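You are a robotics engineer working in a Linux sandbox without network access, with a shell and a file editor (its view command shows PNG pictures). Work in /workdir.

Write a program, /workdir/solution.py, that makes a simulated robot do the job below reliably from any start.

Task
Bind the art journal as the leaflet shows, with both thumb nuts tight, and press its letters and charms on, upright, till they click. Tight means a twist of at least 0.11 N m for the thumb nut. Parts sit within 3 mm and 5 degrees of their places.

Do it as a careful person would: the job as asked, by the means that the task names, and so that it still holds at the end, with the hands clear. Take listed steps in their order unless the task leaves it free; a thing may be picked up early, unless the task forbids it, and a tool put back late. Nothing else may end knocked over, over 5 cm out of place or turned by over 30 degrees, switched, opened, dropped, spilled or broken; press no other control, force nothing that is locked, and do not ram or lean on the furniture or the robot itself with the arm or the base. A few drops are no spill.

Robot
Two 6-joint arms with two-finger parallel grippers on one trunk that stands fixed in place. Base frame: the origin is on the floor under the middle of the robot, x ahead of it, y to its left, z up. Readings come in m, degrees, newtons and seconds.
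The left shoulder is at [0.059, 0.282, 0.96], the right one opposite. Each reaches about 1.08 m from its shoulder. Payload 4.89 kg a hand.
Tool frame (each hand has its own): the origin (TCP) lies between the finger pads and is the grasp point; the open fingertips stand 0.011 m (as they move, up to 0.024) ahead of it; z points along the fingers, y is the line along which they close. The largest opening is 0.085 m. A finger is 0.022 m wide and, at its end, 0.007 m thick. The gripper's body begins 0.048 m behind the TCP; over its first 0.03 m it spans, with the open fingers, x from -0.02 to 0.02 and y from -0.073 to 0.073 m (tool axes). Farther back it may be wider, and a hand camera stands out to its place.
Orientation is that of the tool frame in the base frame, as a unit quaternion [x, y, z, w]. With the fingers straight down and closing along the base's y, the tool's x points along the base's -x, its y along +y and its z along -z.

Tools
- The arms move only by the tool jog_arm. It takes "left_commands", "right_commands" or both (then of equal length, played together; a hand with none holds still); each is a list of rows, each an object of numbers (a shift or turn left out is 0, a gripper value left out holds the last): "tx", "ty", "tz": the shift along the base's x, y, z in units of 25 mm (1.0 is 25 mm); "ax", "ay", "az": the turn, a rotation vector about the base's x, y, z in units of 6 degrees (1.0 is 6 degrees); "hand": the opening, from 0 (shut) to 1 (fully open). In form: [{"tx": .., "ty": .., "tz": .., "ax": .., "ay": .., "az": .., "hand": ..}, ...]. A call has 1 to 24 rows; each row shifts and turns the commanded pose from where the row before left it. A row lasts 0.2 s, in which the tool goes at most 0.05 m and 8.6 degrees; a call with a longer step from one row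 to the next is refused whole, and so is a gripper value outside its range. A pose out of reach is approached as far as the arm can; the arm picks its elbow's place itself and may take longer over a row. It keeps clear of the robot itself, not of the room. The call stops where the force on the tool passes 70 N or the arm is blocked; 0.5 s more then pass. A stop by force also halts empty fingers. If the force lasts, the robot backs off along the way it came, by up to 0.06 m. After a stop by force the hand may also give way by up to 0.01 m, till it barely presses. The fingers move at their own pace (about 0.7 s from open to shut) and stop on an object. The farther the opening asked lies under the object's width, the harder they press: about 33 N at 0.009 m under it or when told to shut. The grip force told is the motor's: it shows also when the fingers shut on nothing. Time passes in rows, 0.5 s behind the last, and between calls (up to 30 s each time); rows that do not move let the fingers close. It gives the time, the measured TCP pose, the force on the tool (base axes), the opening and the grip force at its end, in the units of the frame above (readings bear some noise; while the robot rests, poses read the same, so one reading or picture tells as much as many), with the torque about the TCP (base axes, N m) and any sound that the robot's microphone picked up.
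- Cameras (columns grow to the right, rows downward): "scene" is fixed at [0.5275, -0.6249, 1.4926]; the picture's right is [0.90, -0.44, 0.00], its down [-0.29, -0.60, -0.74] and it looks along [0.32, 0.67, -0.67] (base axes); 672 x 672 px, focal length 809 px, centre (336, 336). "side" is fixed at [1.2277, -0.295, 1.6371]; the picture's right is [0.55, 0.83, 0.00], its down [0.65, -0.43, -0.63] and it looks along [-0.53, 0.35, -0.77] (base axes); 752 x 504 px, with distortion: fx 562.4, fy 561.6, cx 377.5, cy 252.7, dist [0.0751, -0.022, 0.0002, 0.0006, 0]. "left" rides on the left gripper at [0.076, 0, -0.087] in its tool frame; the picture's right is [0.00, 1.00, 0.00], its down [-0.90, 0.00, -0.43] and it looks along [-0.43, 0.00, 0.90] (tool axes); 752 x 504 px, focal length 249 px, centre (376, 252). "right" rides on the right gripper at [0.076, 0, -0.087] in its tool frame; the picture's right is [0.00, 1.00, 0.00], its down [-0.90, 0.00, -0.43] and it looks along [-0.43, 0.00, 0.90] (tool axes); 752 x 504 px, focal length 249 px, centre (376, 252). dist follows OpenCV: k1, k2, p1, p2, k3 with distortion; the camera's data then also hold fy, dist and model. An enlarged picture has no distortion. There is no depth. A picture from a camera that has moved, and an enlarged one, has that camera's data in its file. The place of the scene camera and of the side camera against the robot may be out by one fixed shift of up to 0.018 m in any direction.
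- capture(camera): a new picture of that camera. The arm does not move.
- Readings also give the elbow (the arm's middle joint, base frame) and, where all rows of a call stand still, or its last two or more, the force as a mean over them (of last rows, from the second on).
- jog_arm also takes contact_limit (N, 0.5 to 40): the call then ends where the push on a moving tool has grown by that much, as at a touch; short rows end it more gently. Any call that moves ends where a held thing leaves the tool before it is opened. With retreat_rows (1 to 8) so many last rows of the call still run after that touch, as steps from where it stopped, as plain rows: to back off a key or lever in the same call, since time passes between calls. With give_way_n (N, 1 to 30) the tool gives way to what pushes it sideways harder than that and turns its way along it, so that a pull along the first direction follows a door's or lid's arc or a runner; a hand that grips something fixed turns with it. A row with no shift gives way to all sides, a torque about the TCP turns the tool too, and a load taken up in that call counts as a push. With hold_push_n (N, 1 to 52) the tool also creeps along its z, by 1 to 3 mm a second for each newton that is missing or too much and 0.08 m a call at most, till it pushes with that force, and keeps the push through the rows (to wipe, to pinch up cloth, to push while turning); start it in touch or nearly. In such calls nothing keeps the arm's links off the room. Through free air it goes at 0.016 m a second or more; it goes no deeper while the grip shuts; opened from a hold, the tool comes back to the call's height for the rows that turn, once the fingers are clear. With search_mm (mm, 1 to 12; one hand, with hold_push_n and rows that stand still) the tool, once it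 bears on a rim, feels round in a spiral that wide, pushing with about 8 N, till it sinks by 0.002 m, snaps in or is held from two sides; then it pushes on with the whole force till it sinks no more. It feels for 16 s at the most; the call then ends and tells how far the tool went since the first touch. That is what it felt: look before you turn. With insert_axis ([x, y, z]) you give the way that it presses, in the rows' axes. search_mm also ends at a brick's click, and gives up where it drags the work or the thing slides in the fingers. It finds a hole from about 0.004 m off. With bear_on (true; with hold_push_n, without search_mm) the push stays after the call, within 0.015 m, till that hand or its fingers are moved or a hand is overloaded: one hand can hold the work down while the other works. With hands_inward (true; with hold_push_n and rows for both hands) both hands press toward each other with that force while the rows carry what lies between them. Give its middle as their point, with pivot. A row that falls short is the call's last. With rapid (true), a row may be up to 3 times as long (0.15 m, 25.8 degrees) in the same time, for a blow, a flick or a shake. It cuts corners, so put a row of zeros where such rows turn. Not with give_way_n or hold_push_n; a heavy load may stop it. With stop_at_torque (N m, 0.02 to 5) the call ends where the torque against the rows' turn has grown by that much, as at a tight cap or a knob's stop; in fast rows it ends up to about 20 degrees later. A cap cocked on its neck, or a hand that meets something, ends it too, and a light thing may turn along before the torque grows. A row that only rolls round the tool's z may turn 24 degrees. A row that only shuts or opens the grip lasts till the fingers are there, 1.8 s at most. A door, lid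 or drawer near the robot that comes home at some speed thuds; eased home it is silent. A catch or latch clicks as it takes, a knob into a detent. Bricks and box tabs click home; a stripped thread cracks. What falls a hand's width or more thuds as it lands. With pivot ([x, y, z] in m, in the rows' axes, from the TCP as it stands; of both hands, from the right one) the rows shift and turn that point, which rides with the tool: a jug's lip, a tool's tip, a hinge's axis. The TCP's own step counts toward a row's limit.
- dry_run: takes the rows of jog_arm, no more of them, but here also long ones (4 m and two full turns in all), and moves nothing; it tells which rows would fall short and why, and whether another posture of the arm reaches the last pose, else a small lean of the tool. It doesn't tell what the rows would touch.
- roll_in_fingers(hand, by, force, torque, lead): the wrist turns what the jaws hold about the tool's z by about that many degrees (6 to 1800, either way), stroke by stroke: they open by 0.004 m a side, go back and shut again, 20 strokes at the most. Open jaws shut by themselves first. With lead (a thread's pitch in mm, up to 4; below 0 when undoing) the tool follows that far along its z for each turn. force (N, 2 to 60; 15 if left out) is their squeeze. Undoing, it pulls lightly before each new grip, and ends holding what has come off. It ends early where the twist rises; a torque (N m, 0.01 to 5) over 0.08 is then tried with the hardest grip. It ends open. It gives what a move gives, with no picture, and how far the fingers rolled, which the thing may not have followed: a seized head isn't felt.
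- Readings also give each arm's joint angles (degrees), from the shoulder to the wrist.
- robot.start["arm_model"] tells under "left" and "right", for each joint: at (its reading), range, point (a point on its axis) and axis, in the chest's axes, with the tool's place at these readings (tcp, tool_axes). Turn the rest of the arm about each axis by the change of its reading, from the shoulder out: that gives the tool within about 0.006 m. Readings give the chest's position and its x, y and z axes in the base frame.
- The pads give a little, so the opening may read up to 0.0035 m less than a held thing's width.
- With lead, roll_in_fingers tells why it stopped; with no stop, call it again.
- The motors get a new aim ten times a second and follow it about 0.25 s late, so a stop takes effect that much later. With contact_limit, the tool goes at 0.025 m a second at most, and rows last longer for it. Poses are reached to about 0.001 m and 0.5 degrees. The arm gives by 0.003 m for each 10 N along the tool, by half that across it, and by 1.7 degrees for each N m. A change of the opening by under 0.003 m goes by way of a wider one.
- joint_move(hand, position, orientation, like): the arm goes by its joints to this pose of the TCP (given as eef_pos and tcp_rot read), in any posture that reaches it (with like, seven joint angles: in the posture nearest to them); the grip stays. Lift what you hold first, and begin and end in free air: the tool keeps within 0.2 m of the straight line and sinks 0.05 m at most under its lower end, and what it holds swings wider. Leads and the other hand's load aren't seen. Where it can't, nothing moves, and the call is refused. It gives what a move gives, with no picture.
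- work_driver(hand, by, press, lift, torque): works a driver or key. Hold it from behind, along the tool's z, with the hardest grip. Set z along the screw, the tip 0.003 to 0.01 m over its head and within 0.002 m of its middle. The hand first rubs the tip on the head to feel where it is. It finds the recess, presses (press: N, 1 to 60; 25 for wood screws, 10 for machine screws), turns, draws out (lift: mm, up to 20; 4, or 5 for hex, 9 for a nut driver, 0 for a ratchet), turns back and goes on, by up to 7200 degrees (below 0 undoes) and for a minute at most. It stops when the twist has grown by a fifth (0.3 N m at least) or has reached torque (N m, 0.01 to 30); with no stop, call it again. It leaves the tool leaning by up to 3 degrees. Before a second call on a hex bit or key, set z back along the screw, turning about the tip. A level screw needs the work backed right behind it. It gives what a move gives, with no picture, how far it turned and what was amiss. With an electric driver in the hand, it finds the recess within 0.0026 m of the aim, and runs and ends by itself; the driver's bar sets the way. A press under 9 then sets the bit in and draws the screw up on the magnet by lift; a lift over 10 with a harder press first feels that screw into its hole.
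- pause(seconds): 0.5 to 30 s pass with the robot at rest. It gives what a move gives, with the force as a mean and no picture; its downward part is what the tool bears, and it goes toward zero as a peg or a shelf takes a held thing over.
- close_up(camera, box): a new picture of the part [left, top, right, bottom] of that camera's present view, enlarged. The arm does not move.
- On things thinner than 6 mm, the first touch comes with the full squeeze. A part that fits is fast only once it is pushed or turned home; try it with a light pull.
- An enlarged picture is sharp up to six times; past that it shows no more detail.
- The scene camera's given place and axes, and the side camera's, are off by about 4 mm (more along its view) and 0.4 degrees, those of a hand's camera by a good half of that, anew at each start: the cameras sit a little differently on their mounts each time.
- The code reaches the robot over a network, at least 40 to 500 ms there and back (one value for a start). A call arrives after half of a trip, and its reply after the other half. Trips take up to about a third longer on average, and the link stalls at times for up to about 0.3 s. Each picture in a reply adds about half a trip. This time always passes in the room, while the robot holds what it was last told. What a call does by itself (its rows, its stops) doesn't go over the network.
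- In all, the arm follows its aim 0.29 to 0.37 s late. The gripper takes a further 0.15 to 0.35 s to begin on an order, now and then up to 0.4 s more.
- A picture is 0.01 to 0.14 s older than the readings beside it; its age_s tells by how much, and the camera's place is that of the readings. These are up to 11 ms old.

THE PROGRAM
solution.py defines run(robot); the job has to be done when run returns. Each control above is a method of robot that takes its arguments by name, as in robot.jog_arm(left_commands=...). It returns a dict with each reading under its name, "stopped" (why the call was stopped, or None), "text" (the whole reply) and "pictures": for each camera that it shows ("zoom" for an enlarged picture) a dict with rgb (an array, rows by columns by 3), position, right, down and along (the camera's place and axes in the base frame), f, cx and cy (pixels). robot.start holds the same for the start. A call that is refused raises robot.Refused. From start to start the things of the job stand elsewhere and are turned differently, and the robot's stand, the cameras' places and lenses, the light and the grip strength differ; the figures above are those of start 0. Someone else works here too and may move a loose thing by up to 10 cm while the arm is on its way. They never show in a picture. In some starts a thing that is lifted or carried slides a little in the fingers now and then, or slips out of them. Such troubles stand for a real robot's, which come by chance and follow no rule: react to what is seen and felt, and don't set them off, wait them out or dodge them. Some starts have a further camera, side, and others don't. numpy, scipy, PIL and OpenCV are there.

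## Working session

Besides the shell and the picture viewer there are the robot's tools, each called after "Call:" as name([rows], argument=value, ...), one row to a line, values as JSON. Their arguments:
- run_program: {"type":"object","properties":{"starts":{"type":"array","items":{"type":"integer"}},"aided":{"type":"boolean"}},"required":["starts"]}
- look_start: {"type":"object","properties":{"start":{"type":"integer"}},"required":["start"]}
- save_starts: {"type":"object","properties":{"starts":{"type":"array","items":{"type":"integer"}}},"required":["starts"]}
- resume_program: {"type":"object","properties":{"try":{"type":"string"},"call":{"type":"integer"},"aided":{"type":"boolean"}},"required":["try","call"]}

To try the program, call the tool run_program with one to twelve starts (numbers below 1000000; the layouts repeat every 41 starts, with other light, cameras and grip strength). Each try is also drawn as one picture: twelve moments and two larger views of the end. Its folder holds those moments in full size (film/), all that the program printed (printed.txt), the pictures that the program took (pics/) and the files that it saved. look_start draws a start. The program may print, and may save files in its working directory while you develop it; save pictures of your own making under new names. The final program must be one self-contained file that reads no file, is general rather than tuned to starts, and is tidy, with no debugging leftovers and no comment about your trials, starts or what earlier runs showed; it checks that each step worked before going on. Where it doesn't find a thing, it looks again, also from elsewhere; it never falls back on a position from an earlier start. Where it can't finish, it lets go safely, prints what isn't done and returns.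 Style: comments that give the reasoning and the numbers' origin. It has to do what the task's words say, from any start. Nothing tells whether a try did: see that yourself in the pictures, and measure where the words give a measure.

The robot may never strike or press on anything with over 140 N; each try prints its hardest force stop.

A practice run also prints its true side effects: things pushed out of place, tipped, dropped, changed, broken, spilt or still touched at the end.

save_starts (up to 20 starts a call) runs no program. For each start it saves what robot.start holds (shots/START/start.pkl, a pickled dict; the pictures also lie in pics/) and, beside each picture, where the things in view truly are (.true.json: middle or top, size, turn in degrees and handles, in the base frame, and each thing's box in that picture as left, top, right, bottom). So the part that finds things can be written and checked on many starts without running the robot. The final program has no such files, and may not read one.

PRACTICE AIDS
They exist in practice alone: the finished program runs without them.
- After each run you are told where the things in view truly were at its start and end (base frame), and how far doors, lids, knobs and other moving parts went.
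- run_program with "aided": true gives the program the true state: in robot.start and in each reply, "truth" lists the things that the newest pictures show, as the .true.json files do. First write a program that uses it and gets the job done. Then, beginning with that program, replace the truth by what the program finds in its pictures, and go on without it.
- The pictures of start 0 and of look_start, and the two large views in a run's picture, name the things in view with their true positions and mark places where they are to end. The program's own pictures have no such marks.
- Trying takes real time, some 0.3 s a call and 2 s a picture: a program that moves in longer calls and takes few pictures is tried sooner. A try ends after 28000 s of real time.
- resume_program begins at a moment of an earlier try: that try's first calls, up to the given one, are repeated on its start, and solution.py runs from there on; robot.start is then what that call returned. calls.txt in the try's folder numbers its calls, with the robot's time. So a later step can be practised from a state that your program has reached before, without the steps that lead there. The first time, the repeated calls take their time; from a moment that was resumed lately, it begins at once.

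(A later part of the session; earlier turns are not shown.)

```bash
cd /workdir; cat src/10_core.py src/20_arm.py
```

```text
import functools
import itertools
import math

import cv2
import numpy as np
from scipy.optimize import linear_sum_assignment
from scipy.sparse import coo_matrix
from scipy.sparse.csgraph import connected_components
from scipy.spatial.transform import Rotation

MM = 0.001
EX, EY, EZ = np.eye(3)


class Trouble(Exception):
    """A step has failed in a way that trying it again will not mend."""


class Mishap(Exception):
    """A try has gone wrong near a point; after a new look there it can be
    made again."""

    def __init__(self, text, point):
        super().__init__(text)
        self.point = point


# ======================================================================
# Geometry
# ======================================================================

def unit(v):
    v = np.asarray(v, float)
    return v / np.maximum(np.linalg.norm(v, axis=-1, keepdims=True), 1e-12)


def turn(axis, degrees):
    """The rotation matrix for a turn about an axis."""
    return cv2.Rodrigues(unit(axis) * math.radians(degrees))[0]


def rotvec(matrix):
    return Rotation.from_matrix(matrix).as_rotvec()


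def angle_between(a, b):
    return math.degrees(math.acos(np.clip(unit(a) @ unit(b), -1, 1)))


def wrapped(degrees, period=360):
    return (degrees + period / 2) % period - period / 2


def least_turn(a, b):
    """The smallest rotation that takes the direction a to b."""
    return turn(np.cross(a, b), angle_between(a, b))


def ball(middle, radius):
    """Some points on a ball."""
    return middle + radius * unit([way for way in itertools.product((-1, 0, 1), repeat=3) if any(way)])


class Pose:
    """A rigid frame: its origin p and the matrix R of its axes."""

    def __init__(self, p=(0, 0, 0), R=np.eye(3)):
        self.p, self.R = np.array(p, float), np.array(R, float)

    def __matmul__(self, other):
        return Pose(self(other.p), self.R @ other.R)

    def __call__(self, points):
        return np.asarray(points, float) @ self.R.T + self.p

    def local(self, points):
        return (np.asarray(points, float) - self.p) @ self.R

    def inverse(self):
        return Pose(-self.p @ self.R, self.R.T)

    def shifted(self, by):
        return Pose(self.p + by, self.R)

    def nudged(self, step):
        """Shifted by step[:3] and turned by step[3:], in its own axes."""
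        return self @ Pose(step[:3], cv2.Rodrigues(np.array(step[3:], float))[0])

    def offset_from(self, other):
        """The step with which other.nudged gives this pose."""
        return np.r_[other.local(self.p), rotvec(other.R.T @ self.R)]

    @property
    def tilt(self):
        return angle_between(self.R[:, 2], EZ)

    @property
    def yaw(self):
        level = least_turn(self.R[:, 2], EZ) @ self.R
        return math.degrees(math.atan2(level[1, 0], level[0, 0]))

    @property
    def heading(self):
        """The direction of its x axis seen from above; of its y axis if x is steep."""
        axis = self.R[:, int(abs(self.R[2, 0]) > 0.7)]
        return math.degrees(math.atan2(axis[1], axis[0]))

    def is_near(self, other, shift, degrees):
        offset = self.offset_from(other)
        return np.abs(offset[:3]).max() < shift and np.abs(offset[3:]).max() < math.radians(degrees)


# Fingers straight down, closing along y, the camera on the robot's side.
DOWN = np.diag([-1.0, 1.0, -1.0])


def hand_axes(yaw=0.0, pitch=0.0):
    """Tool axes: the fingers raised forward by pitch, then turned by yaw."""
    return turn(EZ, yaw) @ turn(EY, -pitch) @ DOWN


def lean_and_yaw(axes):
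    """Splits tool axes into a turn about the vertical and a lean after it."""
    lean = least_turn(-EZ, axes[:, 2])
    return rotvec(lean), Pose(R=lean.T @ axes @ DOWN).yaw


# ======================================================================
# Pictures
# ======================================================================

# The hand camera as the robot's description gives it: its place and axes in
# the tool frame, and its picture.
CAMERA = Pose([0.076, 0, -0.087], turn(EY, -25.45) @ turn(EZ, 90))
PICTURE_SIZE = np.array([752, 504])
FOCAL_LENGTH = 249.0


class View:
    """A picture and the pose of the camera that took it."""

    def __init__(self, picture):
        self.rgb = np.ascontiguousarray(picture["rgb"])
        self.f = picture["f"]
        # The given centre counts from the picture's edge, indices count from
        # the first pixel's middle.
        self.centre = np.array([picture["cx"], picture["cy"]]) - 0.5
        axes = np.array([picture[k] for k in ("right", "down", "along")]).T
        self.stated = Pose(picture["position"], Rotation.from_matrix(axes).as_matrix())
        self.pose = self.stated
        self.smooth = cv2.GaussianBlur(self.rgb, (0, 0), 0.7)
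        # The arm that bore the camera, its tool's pose, and each hand that
        # may show in the picture, as its pose and its opening.
        self.arm, self.tool, self.hands = None, None, []

    def project(self, points):
        local = self.pose.local(points)
        return local[..., :2] / np.maximum(local[..., 2:], 1e-3) * self.f + self.centre

    def rays(self, pixels):
        flat = (np.asarray(pixels, float) - self.centre) / self.f
        flat = np.concatenate([flat, np.ones(flat.shape[:-1] + (1,))], axis=-1)
        return unit(flat @ self.pose.R.T)

    def on_level(self, pixels, z):
        """Where the pixels' rays meet the height z."""
        rays = self.rays(pixels)
        return self.pose.p + rays * (z - self.pose.p[2]) / rays[..., 2:]

    def holds(self, pixels, margin=1):
        size = np.array(self.rgb.shape[1::-1])
        return np.all((pixels >= margin) & (pixels <= size - 1 - margin), axis=-1)


def sample(image, pixels):
    """The image's values at fractional pixels, in any array shape."""
    flat = np.asarray(pixels, np.float32).reshape(-1, 2)
    count = len(flat)
    # remap takes maps of at most 32767 a side, so fold the list into rows.
    width = min(max(count, 1), 1024)
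    flat = np.resize(flat, (-(-max(count, 1) // width), width, 2))
    values = cv2.remap(image, flat, None, cv2.INTER_LINEAR, borderMode=cv2.BORDER_REPLICATE)
    return values.reshape((-1,) + image.shape[2:])[:count].reshape(
        np.shape(pixels)[:-1] + image.shape[2:])


def meeting_point(origins, rays):
    """The point nearest to some rays, and how far the worst one misses it."""
    across = np.eye(3) - rays[:, :, None] * rays[:, None, :]
    point = np.linalg.lstsq(across.sum(0), np.einsum("nij,nj->i", across, origins), rcond=None)[0]
    miss = np.einsum("nij,nj->ni", across, point - origins)
    return point, np.linalg.norm(miss, axis=1).max()
# ======================================================================
# The arms
# ======================================================================

FULL_OPENING = 0.085
ROW_SHIFT, ROW_TURN = 0.025, 6.0     # the units of jog_arm's rows
MOST_ROWS = 24
MOST_TURN, MOST_ROLL = 8.0, 23.0     # degrees in a row: a little under what is allowed


def fingertip(opening):
    """How far the fingertips stand ahead of the TCP. They swing on 57 mm
    links; the numbers fit the stated 11 mm (open) and 24 mm (shut)."""
    return math.sqrt(0.05715 ** 2 - (opening / 2 - 0.0049) ** 2) - 0.0328


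class Arm:
    """One arm with its gripper and camera."""

    def __init__(self, crew, name):
        self.crew, self.robot, self.name = crew, crew.robot, name
        self.side = 1 if name == "left" else -1
        model = self.robot.start["arm_model"][name]
        joints = np.array(model["point"]) + self.robot.start["chest position"]
        across = unit(model["axis"][1])

        def length(a, b):
            return np.linalg.norm(np.cross(joints[a] - joints[b], across))

        self.shoulder = joints[0]
        self.upper, self.fore = length(1, 3), length(3, 4)
        self.link = np.linalg.norm((joints[6] - joints[5])[:2])
        self.inset = abs((joints[5] - joints[0]) @ across)
        self.hand = self.link + np.linalg.norm(np.array(model["tcp"]) - model["point"][6])
        self.limits = np.array(model["range"])
        # The camera's mount is known to some millimetres until calibrated.
        self.mount = CAMERA
        self.stated_mounts = []
        # The part in the fingers, with its pose in the tool frame.
        self.load = None

    # ---- readings ----------------------------------------------------

    def reading(self, key):
        return self.crew.readings[f"{self.name}_{key}"]

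    @property
    def other(self):
        return self.crew.right if self is self.crew.left else self.crew.left

    @property
    def pose(self):
        return Pose(self.reading("eef_pos"), Rotation.from_quat(self.reading("tcp_rot")).as_matrix())

    @property
    def opening(self):
        return self.reading("gripper_width")

    def spheres(self, *openings):
        """The hand at these openings, with its load, in the tool frame."""
        spheres = [hand_spheres(o) for o in {round(o / MM) for o in openings or (self.opening,)}]
        return np.vstack(spheres + ([self.load.spheres()] if self.load else []))

    def boxes(self):
        """Roughly, the room that the hand and its wrist take up."""
        return [Box(self.pose @ Pose(np.array(middle) * MM), np.array(size) * MM, "hand")
                for middle, size in (((0, 0, -25), (44, 146, 100)), ((18, 0, -200), (180, 130, 250)))]

    # ---- reach -------------------------------------------------------

    def slack(self, tool):
        """How much farther (m) the arm could stretch at this pose; below
        zero if the pose is out of reach in the elbow-up posture."""
        wrist = tool.p - self.hand * tool.R[:, 2] - self.shoulder
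        distance = math.hypot(wrist[0], wrist[1])
        if distance < 2 * self.inset:
            return -1.0
        heading = math.atan2(wrist[1], wrist[0]) + self.side * math.asin(self.inset / distance)
        ahead = np.array([math.cos(heading), math.sin(heading), 0])
        forward, downward = tool.R[:, 2] @ ahead, -tool.R[2, 2]
        if math.hypot(forward, downward) < 0.4:
            return -1.0     # near the wrist's singularity
        pitch = math.atan2(forward, downward)
        out = wrist @ ahead - self.link * math.cos(pitch)
        up = wrist[2] - self.link * math.sin(pitch)
        span = math.hypot(out, up)
        slack = self.upper + self.fore - span
        if slack <= 0:
            return slack
        elbow = math.acos((span ** 2 - self.upper ** 2 - self.fore ** 2) / (2 * self.upper * self.fore))
        shoulder = math.atan2(out, up) - math.atan2(
            self.fore * math.sin(elbow), self.upper + self.fore * math.cos(elbow))
        link = ahead * math.cos(pitch) + EZ * math.sin(pitch)
        roll = math.atan2(link @ tool.R[:, 1], -link @ tool.R[:, 0])
        angles = np.degrees([shoulder, elbow, shoulder + elbow + pitch, roll])
        limits = self.limits[[1, 3, 4, 6]]
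        if np.any(angles < limits[:, 0] + 3) or np.any(angles > limits[:, 1] - 3):
            return -1.0
        return slack

    def unwound(self, tool):
        """The pose's lean and yaw, the yaw counted as the wrist can roll."""
        lean, yaw = lean_and_yaw(tool.R)
        wrist = tool.p - self.hand * tool.R[:, 2] - self.shoulder
        heading = math.degrees(math.atan2(wrist[1], wrist[0]) + self.side * math.asin(
            min(1.0, self.inset / math.hypot(wrist[0], wrist[1]))))
        return lean, heading + wrapped(yaw - heading)

    # ---- moving ------------------------------------------------------

    def jog(self, rows, **options):
        """Plays rows; tells whether they ran to their end."""
        for first in range(0, len(rows), MOST_ROWS):
            chunk = {f"{self.name}_commands": rows[first:first + MOST_ROWS]}
            try:
                stopped = self.crew.note(self.robot.jog_arm(**chunk, **options))["stopped"]
            except self.robot.Refused as refusal:
                raise Mishap(f"a move was refused ({refusal})", self.pose.p) from refusal
            if self.load and (self.opening < 0.8 * MM or "left the tool" in (stopped or "")):
                load, self.load = self.load, None
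                raise Mishap(f"the {load.kind.name} slipped out of the fingers", (self.pose @ load.pose).p)
            if stopped:
                return False
        return True

    def way(self, a, b, shift, degrees):
        """Poses from a to b, no farther apart than the shift and the turn. Lean
        and yaw change evenly, so that the wrist rolls the way that it can."""
        (lean0, yaw0), (lean1, yaw1) = self.unwound(a), self.unwound(b)
        swing = math.hypot(yaw1 - yaw0, math.degrees(np.linalg.norm(lean1 - lean0)))
        for count in itertools.count(max(1, math.ceil(max(np.linalg.norm(b.p - a.p) / shift, swing / degrees)))):
            poses = [Pose(a.p + part * (b.p - a.p),
                          cv2.Rodrigues(lean0 + part * (lean1 - lean0))[0] @ hand_axes(yaw0 + part * (yaw1 - yaw0)))
                     for part in np.arange(count + 1) / count]
            # A leaning hand may turn by as much as the sum of both changes.
            if all(np.trace(p.R.T @ q.R) >= 1 + 2 * math.cos(math.radians(degrees)) for p, q in zip(poses, poses[1:])):
                return poses

    def rows_through(self, poses, step, start=None):
        """Rows for straight lines through the poses."""
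        rows = []
        for a, b in zip([start or self.pose, *poses], poses):
            way = self.way(a, b, step, MOST_TURN)
            for last, then in zip(way, way[1:]):
                row = np.r_[(then.p - last.p) / ROW_SHIFT, np.degrees(rotvec(then.R @ last.R.T)) / ROW_TURN]
                rows.append(dict(zip(("tx", "ty", "tz", "ax", "ay", "az"), row.tolist())))
        return rows

    def move(self, *poses, step=0.04, opening=None, limit=None, rest=0, yielding=True):
        """Moves through the poses; with limit (N), only until a touch. Tells
        whether nothing stopped it. Giving way at 30 N spares the work if anything
        is in the way, and such calls land truer than plain ones."""
        goal, here = poses[-1], self.pose
        # The arm's aim moves in whole millimetres.
        goal = Pose(here.p + np.round((goal.p - here.p) / MM) * MM, goal.R)
        rows = self.rows_through(poses[:-1] + (goal,), step) + [{} for _ in range(rest)]
        if opening is not None:
            rows[0]["hand"] = opening / FULL_OPENING
        options = {"give_way_n": 30} if yielding else {}
        if limit:
            options["contact_limit"] = limit
        return self.jog(rows, **options)

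    def grip(self, opening):
        self.jog([{"hand": opening / FULL_OPENING}, {}])

    def release(self, opening):
        self.load = None
        self.grip(opening)

    # ---- seeing ------------------------------------------------------

    def look(self, points):
        """An enlarged picture that takes in the points."""
        local = (self.pose @ self.mount).local(points)
        pixels = local[:, :2] / np.maximum(local[:, 2:], 0.01) * FOCAL_LENGTH + PICTURE_SIZE / 2
        low, high = (np.clip(corner, 0, PICTURE_SIZE) for corner in (pixels.min(0), pixels.max(0)))
        half = PICTURE_SIZE / 2 * np.clip(((high - low) / PICTURE_SIZE).max(), 1 / 6, 1 / 1.25)
        middle = np.clip((low + high) / 2, half, PICTURE_SIZE - half)
        box = np.round(np.r_[middle - half, middle + half]).astype(int).tolist()
        view = View(self.robot.close_up(camera=self.name, box=box)["pictures"]["zoom"])
        # The tool's position reads truer than the camera's, and the camera's
        # axes finer than the tool's, so each gives its better half.
        self.stated_mounts.append(self.pose.R.T @ view.stated.R)
        stated = Rotation.from_matrix(self.stated_mounts).mean().as_matrix()
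        view.arm, view.tool = self, Pose(self.pose.p, view.stated.R @ stated.T)
        view.pose = view.tool @ self.mount
        view.hands = [(arm.pose, arm.opening) for arm in (self, self.other)]
        return view


class Crew:
    """Both arms, and the newest readings."""

    def __init__(self, robot):
        self.robot, self.readings = robot, robot.start
        self.clicks = 0
        self.left, self.right = Arm(self, "left"), Arm(self, "right")

    def note(self, reply):
        self.readings = reply
        self.clicks += any(sound in str(reply.get("heard")) for sound in ("snap", "click"))
        return reply
```

```bash
cd /workdir; cat src/65_handling.py
```

```text
# ======================================================================
# Picking up, setting down and sliding
# ======================================================================

def confirm(arm, bench, part):
    """The part as it shows to the hand that is about to take it. The hand has
    to go by feel if it sees too little, as of a sheet's edge, and also where
    it has doubted before and other views have since borne the pose out."""
    if part.kind in SHEETS:
        return part
    solids = bench.solids(part)
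    scans = showing([Scan(arm.look(part.surroundings()), solids)], part.pose(part.kind.probes))
    if not scans:
        return part
    # One picture tells little of height and tilt, so those are kept.
    seen = measure(part.kind, part.pose, scans, solids, (3, 3, 0.01, 0.01, 0.01, 4), Pose(R=part.pose.R.T))
    if seen.support > 0.35 and seen.merit > 0.12 and np.linalg.norm(seen.pose.p - part.pose.p) < 4 * MM:
        return seen
    if any(np.linalg.norm(part.pose.p - point) < 2 * MM for point in bench.doubted):
        return part
    bench.doubted.append(part.pose.p)
    raise Mishap(f"the {part.kind.name} is not where it was seen", part.pose.p)


def pick_up(bench, grasp):
    arm, part, tool = grasp.arm, grasp.part, grasp.tool
    park(arm.other, bench)
    # The grasp counts as failed till it has worked.
    bench.failed_grasps.append(tool)
    travel(arm, bench, tool.shifted(-APPROACH * tool.R[:, 2]), grasp.opening, rest=2)
    seen = confirm(arm, bench, part)
    tool, part.pose = seen.pose @ part.pose.inverse() @ tool, seen.pose
    # Whatever comes of it, the part will not stay as it lay.
    bench.loose.remove(part)
    arm.move(tool.shifted(-0.025 * tool.R[:, 2]), tool, step=0.01, limit=5)
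    if (tool.p - arm.pose.p) @ tool.R[:, 2] > 2 * MM:
        back_off(arm)
        raise Mishap(f"the fingers do not get round the {part.kind.name}", part.pose.p)
    # The jaws centre the part; along them it stays where it lay.
    load = grasp.load.at(grasp.load.pose.shifted(arm.pose.local(tool.p) * (1, 0, 1)))
    arm.grip(0)
    if arm.opening < grasp.width - 3.5 * MM and not grasp.direct:
        # It lay askew and has swung round between the pads.
        side = load.pose.R[:, np.argmin(np.abs(part.kind.size - arm.opening))]
        load.pose = Pose(load.pose.p, least_turn(side, EY * np.sign(side[1])) @ load.pose.R)
    # The pads give by up to 3.5 mm, and a nut's knurls stand 2.5 mm proud.
    gripped = arm.opening > 1.5 * MM and (abs(arm.opening - grasp.width) < 3.5 * MM or not grasp.direct)
    arm.load = load if gripped else None
    # A sheet that stands has to rise above the others in the rack.
    lifts = (0.03, 0.14) if part.kind in SHEETS and abs(part.pose.R[2, 2]) < 0.7 else (0.025,)
    if not gripped or not arm.move(arm.pose.shifted(lifts[0] * EZ), step=0.01, limit=12):
        arm.release(grasp.opening)
        back_off(arm)
        raise Mishap(f"the {part.kind.name} did not come up with the jaws", part.pose.p)
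    bench.failed_grasps.pop()
    if lifts[1:]:
        arm.move(arm.pose.shifted((lifts[1] - lifts[0]) * EZ), step=0.025)


def back_off(arm, distance=APPROACH):
    """Draws the hand back along its fingers, short of the arm's full stretch."""
    goals = [arm.pose.shifted(-back * arm.pose.R[:, 2]) for back in np.linspace(distance, distance / 2, 4)]
    arm.move(next((goal for goal in goals if arm.slack(goal) > 2 * MM), goals[-1]), step=0.015)


def rise(arm, bench):
    """Goes straight up till the fingers and their load are over the posts."""
    spheres = arm.spheres()
    spheres = spheres[spheres[:, 2] > 0]
    lift = bench.at(0, 0, POST_TIP + 12)[2] - arm.pose(spheres[:, :3])[:, 2].min()
    if lift > 0:
        arm.move(arm.pose.shifted(lift * EZ), step=0.02, limit=15 if arm.load else None)


def fingertips_on(solids, point, axes):
    """The pose in which the shut hand, coming down on the point, meets the solids."""
    tools = [Pose(point + EZ * up - axes[:, 2] * fingertip(0), axes) for up in np.arange(0, 0.04, 0.25 * MM)]
    return tools[np.argmax(clearance(hand_spheres(0), tools, solids) > 0)]


def free_places(arm, bench, kind, yaw):
    """Poses for the part to lie flat in, each with a cost that is lower for
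    more room round it, on the mat, and in easy reach of both arms."""
    places = [(x, y, 0) for x in range(-70, 41, 10) for y in range(-130, 390, 10)]
    places += [(x, y, TABLE_TOP) for x in range(-70, 41, 10) for y in range(450, 491, 10)]
    places = np.array(places, float)
    outline = np.c_[kind.skin[::len(kind.skin) // 40, :2], np.full(len(kind.skin[::len(kind.skin) // 40]), 3 * MM)]
    points = bench.frame(places[:, None] * MM + outline @ turn(EZ, yaw).T)
    obstacles = [solid for solid in bench.solids() if solid.name not in ("table", "mat")]
    room = np.min([solid.distance(points).min(1) for solid in obstacles], axis=0) / MM
    spans = bench.place_of(points)
    fits = (room > 4) & (np.abs(spans[..., 0]).max(1) < MAT_SIZE[0] / 2 - 2) & (
        np.abs(spans[..., 1] - MAT_SIZE[1] / 2).min(1) > np.where(places[:, 2] < 0, 20, 5))
    costs = 2 * np.maximum(30 - room, 0) + 0.15 * np.abs(places[:, 0] + 30) + 15 * (places[:, 2] < 0)
    poses = [bench.level(x, y, z + kind.size[2] / MM / 2, yaw) for x, y, z in places[fits]]
    short = [[max(0, 0.02 - either.slack(Pose(pose.p, DOWN))) / MM for either in (arm, arm.crew.left)] for pose in poses]
    return list(zip(costs[fits] + np.reshape(short, (-1, 2)) @ (0.5, 0.5), poses))


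def set_down(arm, bench):
    """Lays the load in a free place, as nearly flat as the hand can lean."""
    load, solids = arm.load, bench.solids()
    opening = min(arm.opening + 10 * MM, FULL_OPENING)
    spheres, options = arm.spheres(arm.opening, opening), []
    for yaw in range(0, 360, 45):
        places = sorted(free_places(arm, bench, load.kind, yaw), key=lambda place: place[0])
        for flip, most_lean in itertools.product((0, 180) if load.kind.plain else (0,), (45, 35, 22, 10)):
            axes = bench.frame.R @ turn(EZ, yaw) @ turn(EX, flip) @ load.pose.R.T
            lean = angle_between(axes[:, 2], -EZ)
            tilt = max(0, lean - most_lean)
            axes = turn(np.cross(axes[:, 2] + 0.01 * axes[:, 0], -EZ), tilt) @ axes
            # Either the part or the fingers come down on the ground first.
            underside = -(load.spheres()[:, :3] @ axes[2]).min()
            lowest = (spheres[:, 3] - spheres[:, :3] @ axes[2]).max()
            cost = tilt + 0.3 * (lean - tilt) + 0.1 * abs(lean_and_yaw(axes)[1]) + 3 * (lowest - underside) / MM
            for more, place in places[:150:3]:
                point = place.p - (axes @ load.pose.p) * (1, 1, 0) + EZ * (lowest - load.kind.size[2] / 2)
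                options.append((cost + more + 30 * np.linalg.norm(point - arm.pose.p), Pose(point, axes), place))
    for _, tool, place in sorted(options, key=lambda option: option[0]):
        ways = [tool.shifted(EZ * up - tool.R[:, 2] * back) for up, back in ((0.004, 0), (0.02, 0), (0.004, 0.02), (0, APPROACH))]
        if min(map(arm.slack, ways)) > 6 * MM and clearance(spheres, ways, solids).min() > 3 * MM:
            break
    else:
        raise Trouble(f"there is no room to set the {load.kind.name} down")
    travel(arm, bench, tool.shifted(0.02 * EZ))
    arm.move(tool.shifted(-3 * MM * EZ), step=0.005, limit=3)
    arm.release(opening)
    back_off(arm)
    return place.p


def steps_along(shift, start=np.zeros(3)):
    count = math.ceil(np.linalg.norm(shift) / (4 * MM))
    return [Pose(start + shift * k / count) for k in range(count + 1)]


def helpful_shifts(crew, bench, part, barred):
    """Straight shifts over the ground that make the part easier to get at, each
    with the detour (m) that it stands for. The barred directions, a list that
    may grow, are left out."""
    solids, body = bench.solids(part), part.spheres()
    touching = min(0, clearance(body, [Pose()], solids)[0]) - 0.7 * MM
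    # It must not near the table's edge by more than is safe.
    brink = min(bench.place_of(part.pose.p)[0] - 1, TABLE_FRONT + 12)

    def slides(shift, start=np.zeros(3)):
        return (bench.place_of(part.pose.p + start + shift)[0] > brink
                and clearance(body, steps_along(shift, start), solids).min() > touching)

    def easy(shift, without):
        return best_grasp(crew, bench, part.at(part.pose.shifted(shift)), without=without, roomy=True)

    def open_shifts():
        return (shift for shift in shifts if all(angle_between(shift, way) > 1 for way in barred))

    headings = [bench.frame.yaw]
    if not part.kind.round and abs(wrapped(part.pose.heading - bench.frame.yaw, 45)) > 1.5:
        headings.append(part.pose.heading)
    ways = [turn(EZ, heading + degrees) @ EX for heading in headings for degrees in range(0, 360, 45)]
    shifts = [length * way for length in (0.02, 0.035, 0.06, 0.1, 0.15, 0.22, 0.3, 0.38) for way in ways if slides(length * way)]
    yield from ((shift, 0) for shift in open_shifts() if easy(shift, [part]))
    # Else to where a second shift can bring it nearer, as round the mat's end,
    # or to where only loose things are in the jaws' way.
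    nearer = -0.1 * bench.frame.R[:, 0]
    yield from ((shift, 0.15) for shift in open_shifts() if slides(nearer, shift) and easy(shift + nearer, [part]))
    small = [other for other in bench.loose if other.kind in SMALL_KINDS]
    if not easy(np.zeros(3), small):
        yield from ((shift, 0.15) for shift in open_shifts() if easy(shift, small))


def shoves(crew, bench, part, shift):
    """Ways for a shut hand to give the part the shift: the arm, the pose in
    which the fingertips come down, their stroke, and whether they push it from
    behind. Else they draw it by friction, and slip by up to half the way."""
    solids, way, sheet = bench.solids(part), unit(shift), part.kind in SHEETS
    skin = part.pose(part.kind.skin) - part.pose.p
    along, across = skin @ way, skin @ np.cross(EZ, way)
    course = math.degrees(math.atan2(way[1], way[0]))
    heading = wrapped(course, 90) if part.kind.round else part.pose.heading
    # A push on a corner would only turn it.
    askew = abs(wrapped(course - heading, 90))
    for behind, aside, lean, yaw, arm in itertools.product(
            (0.016, 0.019, 0) if askew < (20 if sheet else 6) else (0,),
            np.array([0, 4, -4, 8, -8]) * MM * (3 if sheet else 1),
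            (0, 10, 15, 20, 30, 40), (0, 180, 90, 270), (crew.left, crew.right)):
        # The fingertips need go only a little deeper than the edge that they push.
        met = np.abs(across - aside) < 7 * MM
        rear = along[met].min()
        depth = skin[met & (along < rear + 3 * MM), 2].mean() - (4 if sheet else 12) * MM if behind else -0.015
        point = part.pose.p + way * (rear - behind if behind else 0) + np.cross(EZ, way) * aside + depth * EZ
        axes = turn(np.cross(EZ, unit(arm.shoulder - point)), lean) @ hand_axes(heading + yaw)
        if arm.slack(Pose(point - axes[:, 2] * fingertip(0), axes)) < 0:
            continue
        tool, stroke = fingertips_on(bench.ground() if behind else part.boxes(), point, axes), shift
        path = [tool.shifted(step.p + 1.2 * MM * EZ) for step in steps_along(shift + 0.008 * way)]
        if (blocked(hand_spheres(0), path[0], solids) or min(map(arm.slack, path)) < 6 * MM
                or clearance(hand_spheres(0), path, solids).min() < MM):
            continue
        if behind:
            gaps = clearance(hand_spheres(0), path[:6], part.boxes())
            if gaps[0] < 2 * MM or gaps.min() > -MM:
                continue
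            stroke = shift + way * gaps[0]
        yield arm, tool, stroke, behind > 0


def slide(crew, bench, part):
    """Slides a part that the jaws cannot get round towards a place where they
    can. Gives that place, or None if there is no way."""
    choices, barred = [], []
    for shift, detour in helpful_shifts(crew, bench, part, barred):
        shove = next(shoves(crew, bench, part, shift), None)
        if shove is None:
            barred.append(unit(shift))
        else:
            choices.append((detour + np.linalg.norm(shift) * (1 if shove[-1] else 4), shift, *shove))
        if len(choices) == 5:
            break
    if not choices:
        return None
    _, shift, arm, tool, stroke, behind = min(choices, key=lambda choice: choice[0])
    park(arm.other, bench)
    travel(arm, bench, tool.shifted(0.035 * EZ), opening=0, rest=2)
    in_the_air = arm.move(tool.shifted(-4 * MM * EZ), step=0.005, limit=4)
    bench.loose.remove(part)
    if behind and (arm.pose.p - tool.p)[2] < 2.5 * MM:
        start = (tool if in_the_air else arm.pose).shifted(1.2 * MM * EZ)
        arm.move(start, start.shifted(stroke), step=0.005, limit=5)
    elif not behind:
        arm.jog([{}] * 5, hold_push_n=6)
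        # Slowly at first, so that the fingers follow as it slips off what it leans on.
        arm.jog(arm.rows_through([arm.pose.shifted(0.016 * unit(stroke))], 0.0015), hold_push_n=6)
        arm.jog(arm.rows_through([arm.pose.shifted(stroke - 0.008 * unit(stroke))], 0.01), hold_push_n=6)
    arm.move(arm.pose.shifted(-3 * MM * unit(stroke) * behind), arm.pose.shifted(0.04 * EZ))
    return part.pose.p + shift


def restage(crew, bench, grasp):
    """Moves a part to a free place, where it lies better."""
    pick_up(bench, grasp)
    look_round(crew, bench, set_down(grasp.arm, bench), 0.04 + grasp.part.kind.size.max() / 2.5)


def free_up(crew, bench, part):
    """Makes one move towards getting a grasp on a part that has none."""
    above = lying_on(bench, part)
    gaps = {other: clearance(part.spheres(), [Pose()], other.boxes())[0] for other in bench.loose
            if other is not part and other not in above and other.kind in SMALL_KINDS}
    near = sorted((other for other in gaps if gaps[other] < 0.025), key=gaps.get)[:3]
    in_the_way = above + [other for other in near if best_grasp(crew, bench, part, without=[other])]
    # First lift away what is in the way, else slide that or the part itself,
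    # else make room for sliding.
    for movers, sliding in ((in_the_way, False), (above + [part] + in_the_way, True), (near, False), (near, True)):
        for other in movers:
            if sliding:
                point = slide(crew, bench, other)
                if point is not None:
                    return look_round(crew, bench, point)
            elif other.kind in SMALL_KINDS and (other in above or not lying_on(bench, other)):
                grasp = best_grasp(crew, bench, other)
                if grasp:
                    return restage(crew, bench, grasp)
    # Perhaps it does not lie as it seemed to.
    bench.loose.remove(part)
    raise Mishap(f"there is no way to take hold of the {part.kind.name}", part.pose.p)


def move_aside(crew, bench, part):
    """Makes one move towards getting a part to a free place."""
    grasp = None if lying_on(bench, part) else best_grasp(crew, bench, part)
    if grasp:
        restage(crew, bench, grasp)
    else:
        free_up(crew, bench, part)


def clear_the_way(crew, bench):
    """Moves off what has fallen onto the journal and, before the first page,
    what the finished stack would shut in."""
    finished = Bench(bench.frame)
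    finished.stack_top, finished.rack_unseen = POST_TIP - 4, False
    sheets = finished.loose = [part for part in bench.loose if part.kind in SHEETS]
    over = bench.box((-75, 75), (-54, 54), (bench.stack_top, 200), "")

    def in_the_way(part):
        if over.distance(part.pose(part.kind.core)).min() < 0:
            return True
        # Only the strips are needed before the rack is empty.
        return (not bench.fitted and clearance(part.spheres(), [Pose()], bench.jig())[0] < 0.025
                and not best_grasp(crew, finished, part, without=[] if part.kind is STRIP else sheets, roomy=True))

    for _ in range(8):
        part = next((part for part in bench.loose if part.kind in SMALL_KINDS and in_the_way(part)), None)
        if part is None:
            return
        move_aside(crew, bench, part)


def fetch(crew, bench, kind, seats):
    """Gets a part of the kind into a hand, held so that it can be put into
    one of the seats. Gives that hand's arm."""
    for _ in range(10):
        clear_the_way(crew, bench)
        look_for(crew, bench, kind)
        # The ones that lie flattest and were seen best are the likeliest to do.
        parts = sorted(bench.lying(kind), key=lambda part: part.pose.tilt - 30 * part.support)
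        grasps = []
        for part in parts:
            if not lying_on(bench, part) and not any(grasp.direct and grasp.cost < 35 for grasp in grasps):
                grasps += filter(None, [best_grasp(crew, bench, part, seats)])
        if not grasps:
            free_up(crew, bench, parts[0])
            continue
        grasp = min(grasps, key=lambda grasp: grasp.cost)
        if not grasp.direct:
            restage(crew, bench, grasp)
            continue
        pick_up(bench, grasp)
        return grasp.arm
    raise Trouble(f"the {kind.name} cannot be got into a hand the right way up")
```

```bash
cd /workdir; cat src/70_fitting.py src/80_job.py
```

```text
# ======================================================================
# Putting a held part into its seat
# ======================================================================

def held(arm):
    """The load, with its pose in the base frame."""
    return arm.load.at(arm.pose @ arm.load.pose)


def from_the_side(arm):
    return arm.pose.R[2, 2] > -0.5


def measure_load(arm, bench, views):
    """Sees how the load sits in the fingers; it may have slid or turned
    between the pads. Gives how far (m) any of it is from where it was thought."""
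    kind, before = arm.load.kind, held(arm)
    solids = bench.solids()
    scans = [Scan(view, solids) for view in views]
    pads = arm.load.pose.inverse() @ Pose(EZ * 0.015)
    # The hand's own picture hardly tells a shift along its line of sight.
    leeway = (3, 0.4, 0.7, 0.4, 1.5, 0.4) if all(view.arm is arm for view in views) else (4, 1, 4, 1, 5, 1)
    part = measure(kind, before.pose, scans, solids, leeway, pads)
    for spread in (1, 2, 4):
        starts = [before.pose @ pads @ Pose(np.array([x, 0, z]) * spread * MM, turn(EY, degrees)) @ pads.inverse()
                  for x, z, degrees in itertools.product(range(-8, 9, 4), range(-4, 9, 4), range(-20 * spread, 21 * spread, 4))]
        for pose in climb(kind, scans, starts, 3 * spread, 0.4, np.array([1, 0.1, 1, 0.1, 1, 0.1]), pads)[:2]:
            other = measure(kind, pose, scans, solids, (4, 0.6, 4, 0.6, 5, 0.6), pads)
            if other.rank > part.rank + 0.06:
                part = other
        # Only a large part can have slid far and still be held.
        if part.support > 0.6 or not kind.long:
            break
    if part.support < (0.45 if kind.long else 0.3):
        raise Mishap(f"the {kind.name} does not show in the fingers", before.pose.p)
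    # Its knurls make a nut seem up to 4 mm nearer than it is, so unless it has
    # plainly slid, the grasp tells more.
    if (kind is NUT and np.linalg.norm(part.pose.p - before.pose.p) < 4.5 * MM
            and angle_between(part.pose.R[:, 2], before.pose.R[:, 2]) < 6):
        return 0.0
    arm.load = part.at(arm.pose.inverse() @ part.pose)
    return np.linalg.norm(part.pose(kind.probes) - before.pose(kind.probes), axis=1).max()


def watch_load(arm, bench, closely):
    """Measures the load with the camera that sees it best; closely, with both."""
    part, views = held(arm), []
    if closely or from_the_side(arm):
        beside = part.pose.p + bench.frame.R @ [-0.1, -0.17 * arm.side, 0.13] * (1.3 if part.kind in SHEETS else 1)
        eye = bench.at(*ABOVE_JOURNAL) if from_the_side(arm) else beside
        views.append(view_from(arm.other, bench, part.surroundings(0.012), eye))
    if closely or not from_the_side(arm):
        views.append(arm.look(part.surroundings(0.012)))
    return measure_load(arm, bench, views)


def hover_over(arm, bench, mouth, depth, closely):
    """Holds the load over the pose mouth, and makes sure that, as it now sits
    in the fingers, the hand can lower it from there by depth."""
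    travel(arm, bench, mouth.shifted(6 * MM * EZ) @ arm.load.pose.inverse(), rest=2)
    if watch_load(arm, bench, closely) > 3 * MM and not closely and not from_the_side(arm):
        watch_load(arm, bench, True)
    tool = mouth.shifted(-depth * EZ) @ arm.load.pose.inverse()
    if arm.slack(tool) < 2 * MM or clearance(hand_spheres(round(arm.opening / MM)), [tool], bench.solids())[0] < 0:
        raise Mishap(f"the {arm.load.kind.name} has slid too far in the fingers", mouth.p)


def align(arm, pose, about, within):
    """Brings the load to the pose. The arm's aim turns in half degrees, so
    straight moves then centre the point that matters."""
    arm.move(pose @ arm.load.pose.inverse(), step=0.02, rest=2)
    for _ in range(2):
        miss = (pose(about) - held(arm).pose(about)) * (1, 1, 0)
        if np.abs(miss).max() > within:
            arm.move(arm.pose.shifted(miss), rest=2)


def sunk(arm, mouth, about=np.zeros(3)):
    """How far the load is below the pose."""
    return (mouth(about) - held(arm).pose(about))[2]


def thread_on(arm, bench, mouth, depth, about=np.zeros(3)):
    """Lowers the load, by depth, onto the two posts, which it meets in the
    pose mouth. Their tips catch it from about a millimetre off. Where it
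    stands on them instead, it looks again and then tries to each side."""
    sides = [(0, 0)] * 3 + [(1, 0), (-1, 0), (0, 1), (0, -1), (0, 0), (1, 1), (-1, -1), (1, -1), (-1, 1), (2, 0), (-2, 0)]
    for attempt, side in enumerate(sides):
        if side == (0, 0):
            hover_over(arm, bench, mouth, depth, closely=attempt > 1)
        align(arm, mouth.shifted(np.r_[side, 3] * MM), about, 0.62 * MM)
        arm.move(arm.pose.shifted(-(depth + 3 * MM) * EZ), step=0.003, limit=3.5)
        if sunk(arm, mouth, about) > min(0.55 * depth, 4 * MM):
            return
        arm.move(arm.pose.shifted(EZ * (sunk(arm, mouth, about) + 6 * MM)), rest=1)
    raise Mishap(f"the {arm.load.kind.name} does not go onto the posts", mouth.p)


def feel_on(arm, bench, mouth, depth, force, is_on, closely=False):
    """Lowers the load onto a post or a stud, which it meets in the pose
    mouth. Unless is_on says that it went on, it feels round for the hole."""
    hover_over(arm, bench, mouth, depth, closely)
    align(arm, mouth.shifted(3 * MM * EZ), np.zeros(3), 0.8 * MM)
    arm.move(arm.pose.shifted(-(depth + 7 * MM) * EZ), step=0.003, limit=3)
    if not is_on():
        arm.jog([{}] * 2, hold_push_n=force, search_mm=3.5, insert_axis=[0, 0, -1])


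def lower(arm, bench, opening, tool):
    """Goes down from the pose as far as the opened fingers will have room."""
    drops = np.arange(0, 60) * MM
    room = clearance(hand_spheres(round(opening / MM)), [tool.shifted(-drop * EZ) for drop in drops],
                     [solid for solid in bench.solids() if solid.name != "post"])
    arm.move(tool.shifted(-drops[max(0, np.argmax(np.r_[room, 0] < 2 * MM) - 1)] * EZ), step=0.005, limit=5)


def pat(arm, bench, part, force=8):
    """Presses on a part's middle with the shut fingertips. Gives how much
    higher (m) it lies than its pose says."""
    top = part.pose([0, 0, part.kind.size[2] / 2])
    yaw = round(arm.unwound(arm.pose)[1] / 180) * 180 if part.kind.long else 0
    for lean in (0, 6, 12, 18, 24, 30):
        touch = fingertips_on(part.boxes(), top, turn(np.cross(EZ, unit(arm.shoulder - top)), lean) @ hand_axes(yaw))
        if arm.slack(touch.shifted(0.02 * EZ)) > 3 * MM:
            break
    travel(arm, bench, touch.shifted(0.012 * EZ), opening=0, rest=3)
    arm.move(touch.shifted(-4 * MM * EZ), step=0.005, limit=force)
    proud = (arm.pose.p - touch.p)[2]
    rise(arm, bench)
    return proud


def fell_into(bench, seated, height):
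    """Whether a part like this one has by itself come to lie in its seat, or
    up to height over it. It then no longer counts as loose."""
    kind = seated.kind
    for part in bench.lying(kind):
        *aside, up = seated.pose.local(part.pose.p)
        askew = 0 if kind is NUT else wrapped(part.pose.yaw - seated.pose.yaw, 180 if kind.plain else 360)
        if np.abs(aside).max() < 3 * MM and -3 * MM < up < height and part.pose.tilt < 10 and abs(askew) < 4:
            bench.loose.remove(part)
            return True
    return False


# ======================================================================
# Pages, cover, strips and bar
# ======================================================================

SPINE = np.array([0, POSTS[0][1], 0]) * MM
ABOVE_JOURNAL = (5, 35, 310)


def lay_aside(arm, bench):
    """Lays the held sheet on the stack, clear of the posts and jutting out at
    the front, where it can be gripped afresh. Gives that place."""
    kind = arm.load.kind
    place = bench.level(-32 * from_the_side(arm), -18, bench.stack_top + 8 + kind.size[2] / MM / 2)
    rise(arm, bench)
    travel(arm, bench, place.shifted(0.015 * EZ) @ arm.load.pose.inverse())
    arm.move(arm.pose.shifted(-0.025 * EZ), step=0.005, limit=3)
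    arm.release(min(arm.opening + 12 * MM, FULL_OPENING))
    back_off(arm)
    return place.p


def bind_sheet(crew, bench, kind):
    """Threads a page or the cover onto the posts."""
    half = kind.size[2] / MM / 2
    top = bench.stack_top + (0 if kind is PAGES[0] else STRIP.size[2] / MM) + 2 * half
    sheet = Part(kind, bench.level(0, 0, top - half))
    if not fell_into(bench, sheet, 6 * MM):
        arm = fetch(crew, bench, kind, [sheet.pose])
        thread_on(arm, bench, bench.level(0, 0, POST_TIP + half), 5 * MM, SPINE)
        # With its spine dipped it goes farther down the posts before the lower
        # finger meets the stack. It slides down the rest when it is let go.
        hinge = Pose(held(arm).pose(SPINE), bench.frame.R)
        opening = min(arm.opening + 8 * MM, FULL_OPENING)
        lower(arm, bench, opening, hinge @ Pose(R=turn(EX, -6 * from_the_side(arm))) @ hinge.inverse() @ arm.pose)
        arm.release(opening)
        back_off(arm)
        if not from_the_side(arm) or arm is crew.left:
            park(arm, bench)
        view, solids = view_from(crew.left, bench, sheet.surroundings(0.012), bench.at(*ABOVE_JOURNAL)), bench.solids()
        seen = measure(kind, sheet.pose, [Scan(view, solids)], solids, (2, 2, 4, 3, 1, 1))
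        if seen.support < 0.45 or np.abs((seen.pose(SPINE) - sheet.pose(SPINE))[:2]).max() > 2.5 * MM:
            raise Mishap(f"the {kind.name} is not on the posts", sheet.pose.p)
    bench.fitted.append(sheet)
    bench.stack_top, bench.on_top = top, sheet.boxes()[1:]


def lay_strip(crew, bench, kind):
    """Threads a spacer strip or the spine bar onto the posts and pats it down."""
    half = kind.size[2] / MM / 2
    strip = Part(kind, bench.level(0, POSTS[0][1], bench.stack_top + half))
    arm = crew.left
    if not fell_into(bench, strip, 6 * MM):
        seats = [bench.level(0, POSTS[0][1], POST_TIP - 8 + half, yaw) for yaw in (0, 180)]
        arm = fetch(crew, bench, kind, seats)
        opening = arm.opening + 6 * MM
        seat = serves(arm, bench, arm.load, arm.opening, seats) or seats[0]
        thread_on(arm, bench, seat.shifted(8 * MM * EZ), 7 * MM)
        lower(arm, bench, opening, arm.pose)
        # An end that stood on a post would by now have turned it in the fingers.
        watch_load(arm, bench, False)
        if abs(held(arm).pose.R[2, 0]) > math.sin(math.radians(4.5)):
            raise Mishap(f"the {kind.name} stands on a post", seat.p)
        arm.release(opening)
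        arm.move(arm.pose.shifted(0.02 * EZ))
    # The height at which it bears also tells that the sheet under it lies flat.
    if abs(pat(arm, bench, strip)) > 2 * MM and abs(pat(arm, bench, strip, 20)) > 2 * MM:
        raise Mishap(f"the {kind.name} does not lie flat on the stack", strip.pose.p)
    bench.fitted.append(strip)
    bench.on_top += strip.boxes()


# ======================================================================
# Thumb nuts
# ======================================================================

NUT_SINKS = 2.5 * MM    # how far a nut drops over a post's tip before its thread bears
FREE_RUN = 1750         # degrees that it is sure to run from there: it has 4.3 mm to go, 0.8 mm a turn
TIGHT = 0.2             # N m; the task asks for 0.11, and a reading may be 0.05 out
NUT_OPENING = 0.027


def seated_nut(bench, post):
    """Tightening presses the stack together by about a millimetre."""
    return Part(NUT, bench.level(*post, bench.stack_top + (BAR.size[2] + NUT.size[2] / 2) / MM - 1))


def swing(tool, axis, degrees, step):
    """Rows that turn the hand about the upright line through a point, and
    the pose in which they end."""
    count = max(1, math.ceil(abs(degrees) / step))
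    places = [axis + turn(EZ, degrees * k / count) @ (tool.p - axis) for k in range(count + 1)]
    rows = [dict(zip(("tx", "ty", "tz", "az"), np.r_[(b - a) / ROW_SHIFT, degrees / count / ROW_TURN].tolist()))
            for a, b in zip(places, places[1:])]
    return rows, Pose(places[-1], turn(EZ, degrees) @ tool.R)


class Strokes:
    """The strokes with which a hand turns a nut on its post, from the yaw
    first to the yaw last. Where the post is too far off for an upright hand,
    the hand leans and goes round on a cone."""

    def __init__(self, arm, bench, post):
        self.arm = arm
        # Fingertips that rubbed on the bar would feel like a tight nut.
        self.tip = bench.at(*post, bench.stack_top + BAR.size[2] / MM + 3.5)
        solids = [solid for solid in bench.solids() if np.linalg.norm((solid.pose.p - self.tip)[:2]) > 5 * MM]
        yaws = arm.unwound(Pose(self.tip, DOWN))[1] + np.arange(200, -201, -5)
        for self.lean, least in ((0, 150), (5, 170), (8, 150), (12, 130), (16, 110), (20, 90), (24, 70), (28, 40)):
            tools = [self.pose(yaw) for yaw in yaws]
            free = clearance(hand_spheres(round(NUT_OPENING / MM)), tools, solids) > 1.5 * MM
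            free &= [arm.slack(tool) > 3 * MM and abs(arm.unwound(tool)[1] - yaw) < 5 for tool, yaw in zip(tools, yaws)]
            run = max((list(run) for ok, run in itertools.groupby(yaws, dict(zip(yaws, free)).get) if ok), key=len, default=[0])
            if run[0] - run[-1] >= least:
                # The last degrees are kept for trying the nut's twist.
                self.first, self.last = run[0], run[-1] + 5
                return
        raise Trouble("a thumb nut is out of reach")

    @property
    def yaw(self):
        return self.arm.unwound(self.arm.pose)[1]

    @property
    def fast(self):
        return MOST_TURN if self.lean else MOST_ROLL

    def pose(self, yaw):
        """The tool on the nut, the fingertips' lower corner at the height of tip."""
        axes, raised = hand_axes(yaw, self.lean), PAD_HALF_WIDTH * math.sin(math.radians(self.lean))
        return Pose(self.tip + EZ * raised - axes[:, 2] * fingertip(NUT.size[0]), axes)

    def regrip(self, yaw):
        """Lets go, swings to the yaw and grips anew."""
        rows, end = swing(self.arm.pose, self.tip, yaw - self.yaw, self.fast)
        rows += self.arm.rows_through([self.pose(yaw)], 0.02, end)
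        self.arm.jog([{"hand": NUT_OPENING / FULL_OPENING}] + rows + [{}, {"hand": 0}], give_way_n=30)
        if abs(self.arm.opening - NUT.size[0]) > 4 * MM:
            self.leave()
            raise Mishap("the thumb nut is not on its post", self.tip)

    def turn_to(self, yaw, step):
        """Tells whether the nut ran free. A light push follows the thread."""
        return self.arm.jog(swing(self.arm.pose, self.tip, yaw - self.yaw, step)[0], hold_push_n=2, stop_at_torque=TIGHT)

    def resists(self):
        """Winds the wrist up by degrees; tells whether the nut holds the twist."""
        for _ in range(5):
            self.arm.jog(swing(self.arm.pose, self.tip, -1.5, MOST_TURN)[0] + [{}, {}], give_way_n=30)
            if abs(self.arm.reading("wrist_torque")[2]) > TIGHT:
                return True
        return False

    def leave(self):
        self.arm.grip(NUT_OPENING)
        self.arm.move(self.arm.pose.shifted(0.03 * EZ))


def tighten(crew, bench, post, free_run=0):
    """Turns a nut down till it holds the twist; slowly after its free run."""
    arm = crew.left
    strokes = Strokes(arm, bench, post)
    start = strokes.pose(np.clip(strokes.yaw, strokes.last, strokes.first))
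    park(crew.right, bench)
    if np.linalg.norm(arm.pose.p - start.p) > 0.02:
        travel(arm, bench, start.shifted(0.025 * EZ), NUT_OPENING, rest=2)
    arm.move(start, step=0.01, limit=6)
    turned = 0
    while turned < 1.7 * FREE_RUN:
        strokes.regrip(strokes.first)
        if turned >= free_run and strokes.resists():
            return strokes.leave()
        slow = turned + strokes.first - strokes.last > free_run
        ran = strokes.turn_to(strokes.last, MOST_TURN if slow else strokes.fast)
        turned += max(strokes.first - strokes.yaw, 30)
        if not ran and strokes.resists():
            return strokes.leave()
    strokes.leave()
    raise Mishap("the thumb nut does not get tight", strokes.tip)


def screw_nut(crew, bench, post):
    """Sets a thumb nut on the post and screws it down."""
    nut, free_run = seated_nut(bench, post), 0
    if not fell_into(bench, nut, 7 * MM):
        seats = [bench.level(*post, POST_TIP + NUT.size[2] / MM / 2, yaw) for yaw in range(0, 360, 15)]
        arm = fetch(crew, bench, NUT, seats)
        mouth = serves(arm, bench, arm.load, arm.opening, seats) or seats[0]
        feel_on(arm, bench, mouth, NUT_SINKS, 8, lambda: sunk(arm, mouth) > 0.7 * NUT_SINKS)
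        if sunk(arm, mouth) > 2.2 * NUT_SINKS:
            raise Mishap("the thumb nut misses the post", mouth.p)
        # From here on it is never pulled: a thread that had caught would lift
        # the journal out of the jig. A short turn under a light push starts it.
        turns = [swing(arm.pose, nut.pose.p, degrees, MOST_TURN) for degrees in (-40, -25, -10)]
        arm.jog(next((rows for rows, end in turns if arm.slack(end) > 2 * MM), [{}]), hold_push_n=3)
        arm.release(NUT_OPENING)
        free_run = FREE_RUN
    tighten(crew, bench, post, free_run)
    if pat(crew.left, bench, nut) > 2.2 * MM:
        raise Trouble("a thumb nut jams before it is down on the bar")
    bench.fitted.append(nut)
    bench.on_top += nut.boxes()


# ======================================================================
# Letters and charms
# ======================================================================

STUD_HEIGHT = 4 * MM


def journal_views(crew, bench):
    park(crew.right, bench)
    points = Part(COVER, bench.level(0, 0, bench.stack_top)).surroundings(0.015)
    return [view_from(crew.left, bench, points, bench.at(*eye)) for eye in ((-20, 60, 290), (-120, -60, 260))]


def fitted_cover(bench):
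    return next(part for part in bench.fitted if part.kind is COVER)


def measure_cover(crew, bench):
    """Finds the cover's true pose; its holes leave it some play on the posts."""
    cover = fitted_cover(bench)
    solids = [solid for solid in bench.solids() if solid.name not in (COVER.name, "stack")]
    fit = fit_edges(COVER.edges, cover.pose, journal_views(crew, bench), (2, 1.3, 0.9, 0.7), (1, 1, 0.3, 0.3, 0.3, 1), solids)
    if fit.support > 0.4:
        cover.pose = fit.pose


def press_ornament(crew, bench, kind, x, y):
    """Presses a letter or a charm onto its stud till it clicks."""
    ornament = Part(kind, fitted_cover(bench).pose @ Pose([x * MM, y * MM, (COVER.size[2] + kind.size[2]) / 2]))
    if fell_into(bench, ornament, 3 * MM):
        if pat(crew.left, bench, ornament, 18) > 1.5 * MM:
            raise Mishap(f"the {kind.name} does not go home", ornament.pose.p)
    else:
        arm = fetch(crew, bench, kind, [ornament.pose])
        mouth, clicks = ornament.pose.shifted(STUD_HEIGHT * EZ), crew.clicks
        for attempt in range(4):
            feel_on(arm, bench, mouth, STUD_HEIGHT, 12, lambda: crew.clicks > clicks, closely=attempt > 0)
            if crew.clicks == clicks and sunk(arm, mouth) > 0.4 * STUD_HEIGHT:
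                arm.jog([{}] * 6, hold_push_n=20)
            # What is down on the cover is not pulled at, lest the journal come along.
            if crew.clicks > clicks or sunk(arm, mouth) > 0.75 * STUD_HEIGHT:
                arm.release(arm.opening + 5 * MM)
                back_off(arm, 0.03)
                break
            arm.move(arm.pose.shifted(0.015 * EZ))
        if crew.clicks == clicks:
            raise Mishap(f"the {kind.name} does not click on", mouth.p)
    bench.fitted.append(ornament)
    bench.on_top += ornament.boxes()


def inspect(crew, bench):
    """A last look that every letter and charm sits upright in its place."""
    views = journal_views(crew, bench)
    for part in bench.fitted[-len(ORNAMENTS):]:
        solids = [solid for solid in bench.solids() if np.linalg.norm(solid.pose.p - part.pose.p) > 5 * MM]
        seen = measure(part.kind, part.pose, [Scan(view, solids) for view in views], solids)
        off = np.abs(seen.pose.offset_from(part.pose))
        if seen.merit < 0.15 or off[:3].max() > 3 * MM or off[5] > math.radians(5):
            raise Trouble(f"the {part.kind.name} does not show in its place")
# ======================================================================
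# The job
# ======================================================================

def leaflet_steps():
    """The steps in the leaflet's order: a name, a function and its details."""
    for sheet, strip in zip(SHEETS, [STRIP] * len(PAGES) + [BAR]):
        yield f"the {sheet.name}", bind_sheet, sheet
        yield f"the {strip.name} on the {sheet.name}", lay_strip, strip
    yield "the near thumb nut", screw_nut, POSTS[0]
    yield "the far thumb nut", screw_nut, POSTS[1]
    # The second nut presses the stack down further, which may ease the first.
    yield "tightening the near thumb nut again", tighten, POSTS[0]
    yield "measuring the cover's studs", measure_cover
    for ornament in ORNAMENTS:
        yield f"the {ornament[0].name}", press_ornament, *ornament
    yield "the last check", inspect


def empty_hand(arm, bench):
    """Lays down what the hand holds and takes it up out of the work. Gives
    the place of what it laid down, if anything."""
    if arm.load:
        park(arm.other, bench)
        if arm.load.kind in SHEETS:
            return lay_aside(arm, bench)
        rise(arm, bench)
        return set_down(arm, bench)
    if clearance(arm.spheres(), [arm.pose], bench.solids())[0] < 0.01:
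        back_off(arm)
    return None


def recover(crew, bench, mishap):
    """Frees the hands and sees how things lie where the mishap was."""
    points = [empty_hand(arm, bench) for arm in (crew.left, crew.right)]
    points = [point for point in points if point is not None] or [mishap.point]
    for point in points:
        look_round(crew, bench, point, 0.14)


def persist(crew, bench, step, *details):
    """Does a step of the job, beginning it anew after each mishap."""
    mishap = None
    for _ in range(8):
        try:
            if mishap:
                recover(crew, bench, mishap)
            return step(crew, bench, *details)
        except Mishap as latest:
            print(f"Trying again: {latest}.")
            mishap = latest
    raise Trouble(str(mishap))


def clear_hands(crew, bench):
    for arm in (crew.left, crew.right):
        try:
            empty_hand(arm, bench)
            park(arm, bench)
        except (Trouble, Mishap) as trouble:
            print(f"The {arm.name} hand stays where it is: {trouble}.")


def run(robot):
    crew, bench, to_do = Crew(robot), None, list(leaflet_steps())
    try:
        bench = survey(crew)
        while to_do:
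            persist(crew, bench, *to_do[0][1:])
            to_do.pop(0)
        print("The journal is bound, and its letters and charms are on.")
    except (Trouble, Mishap) as trouble:
        print(f"Stopped: {trouble}. Not done: {', '.join(step[0] for step in to_do)}.")
    if bench:
        clear_hands(crew, bench)
```

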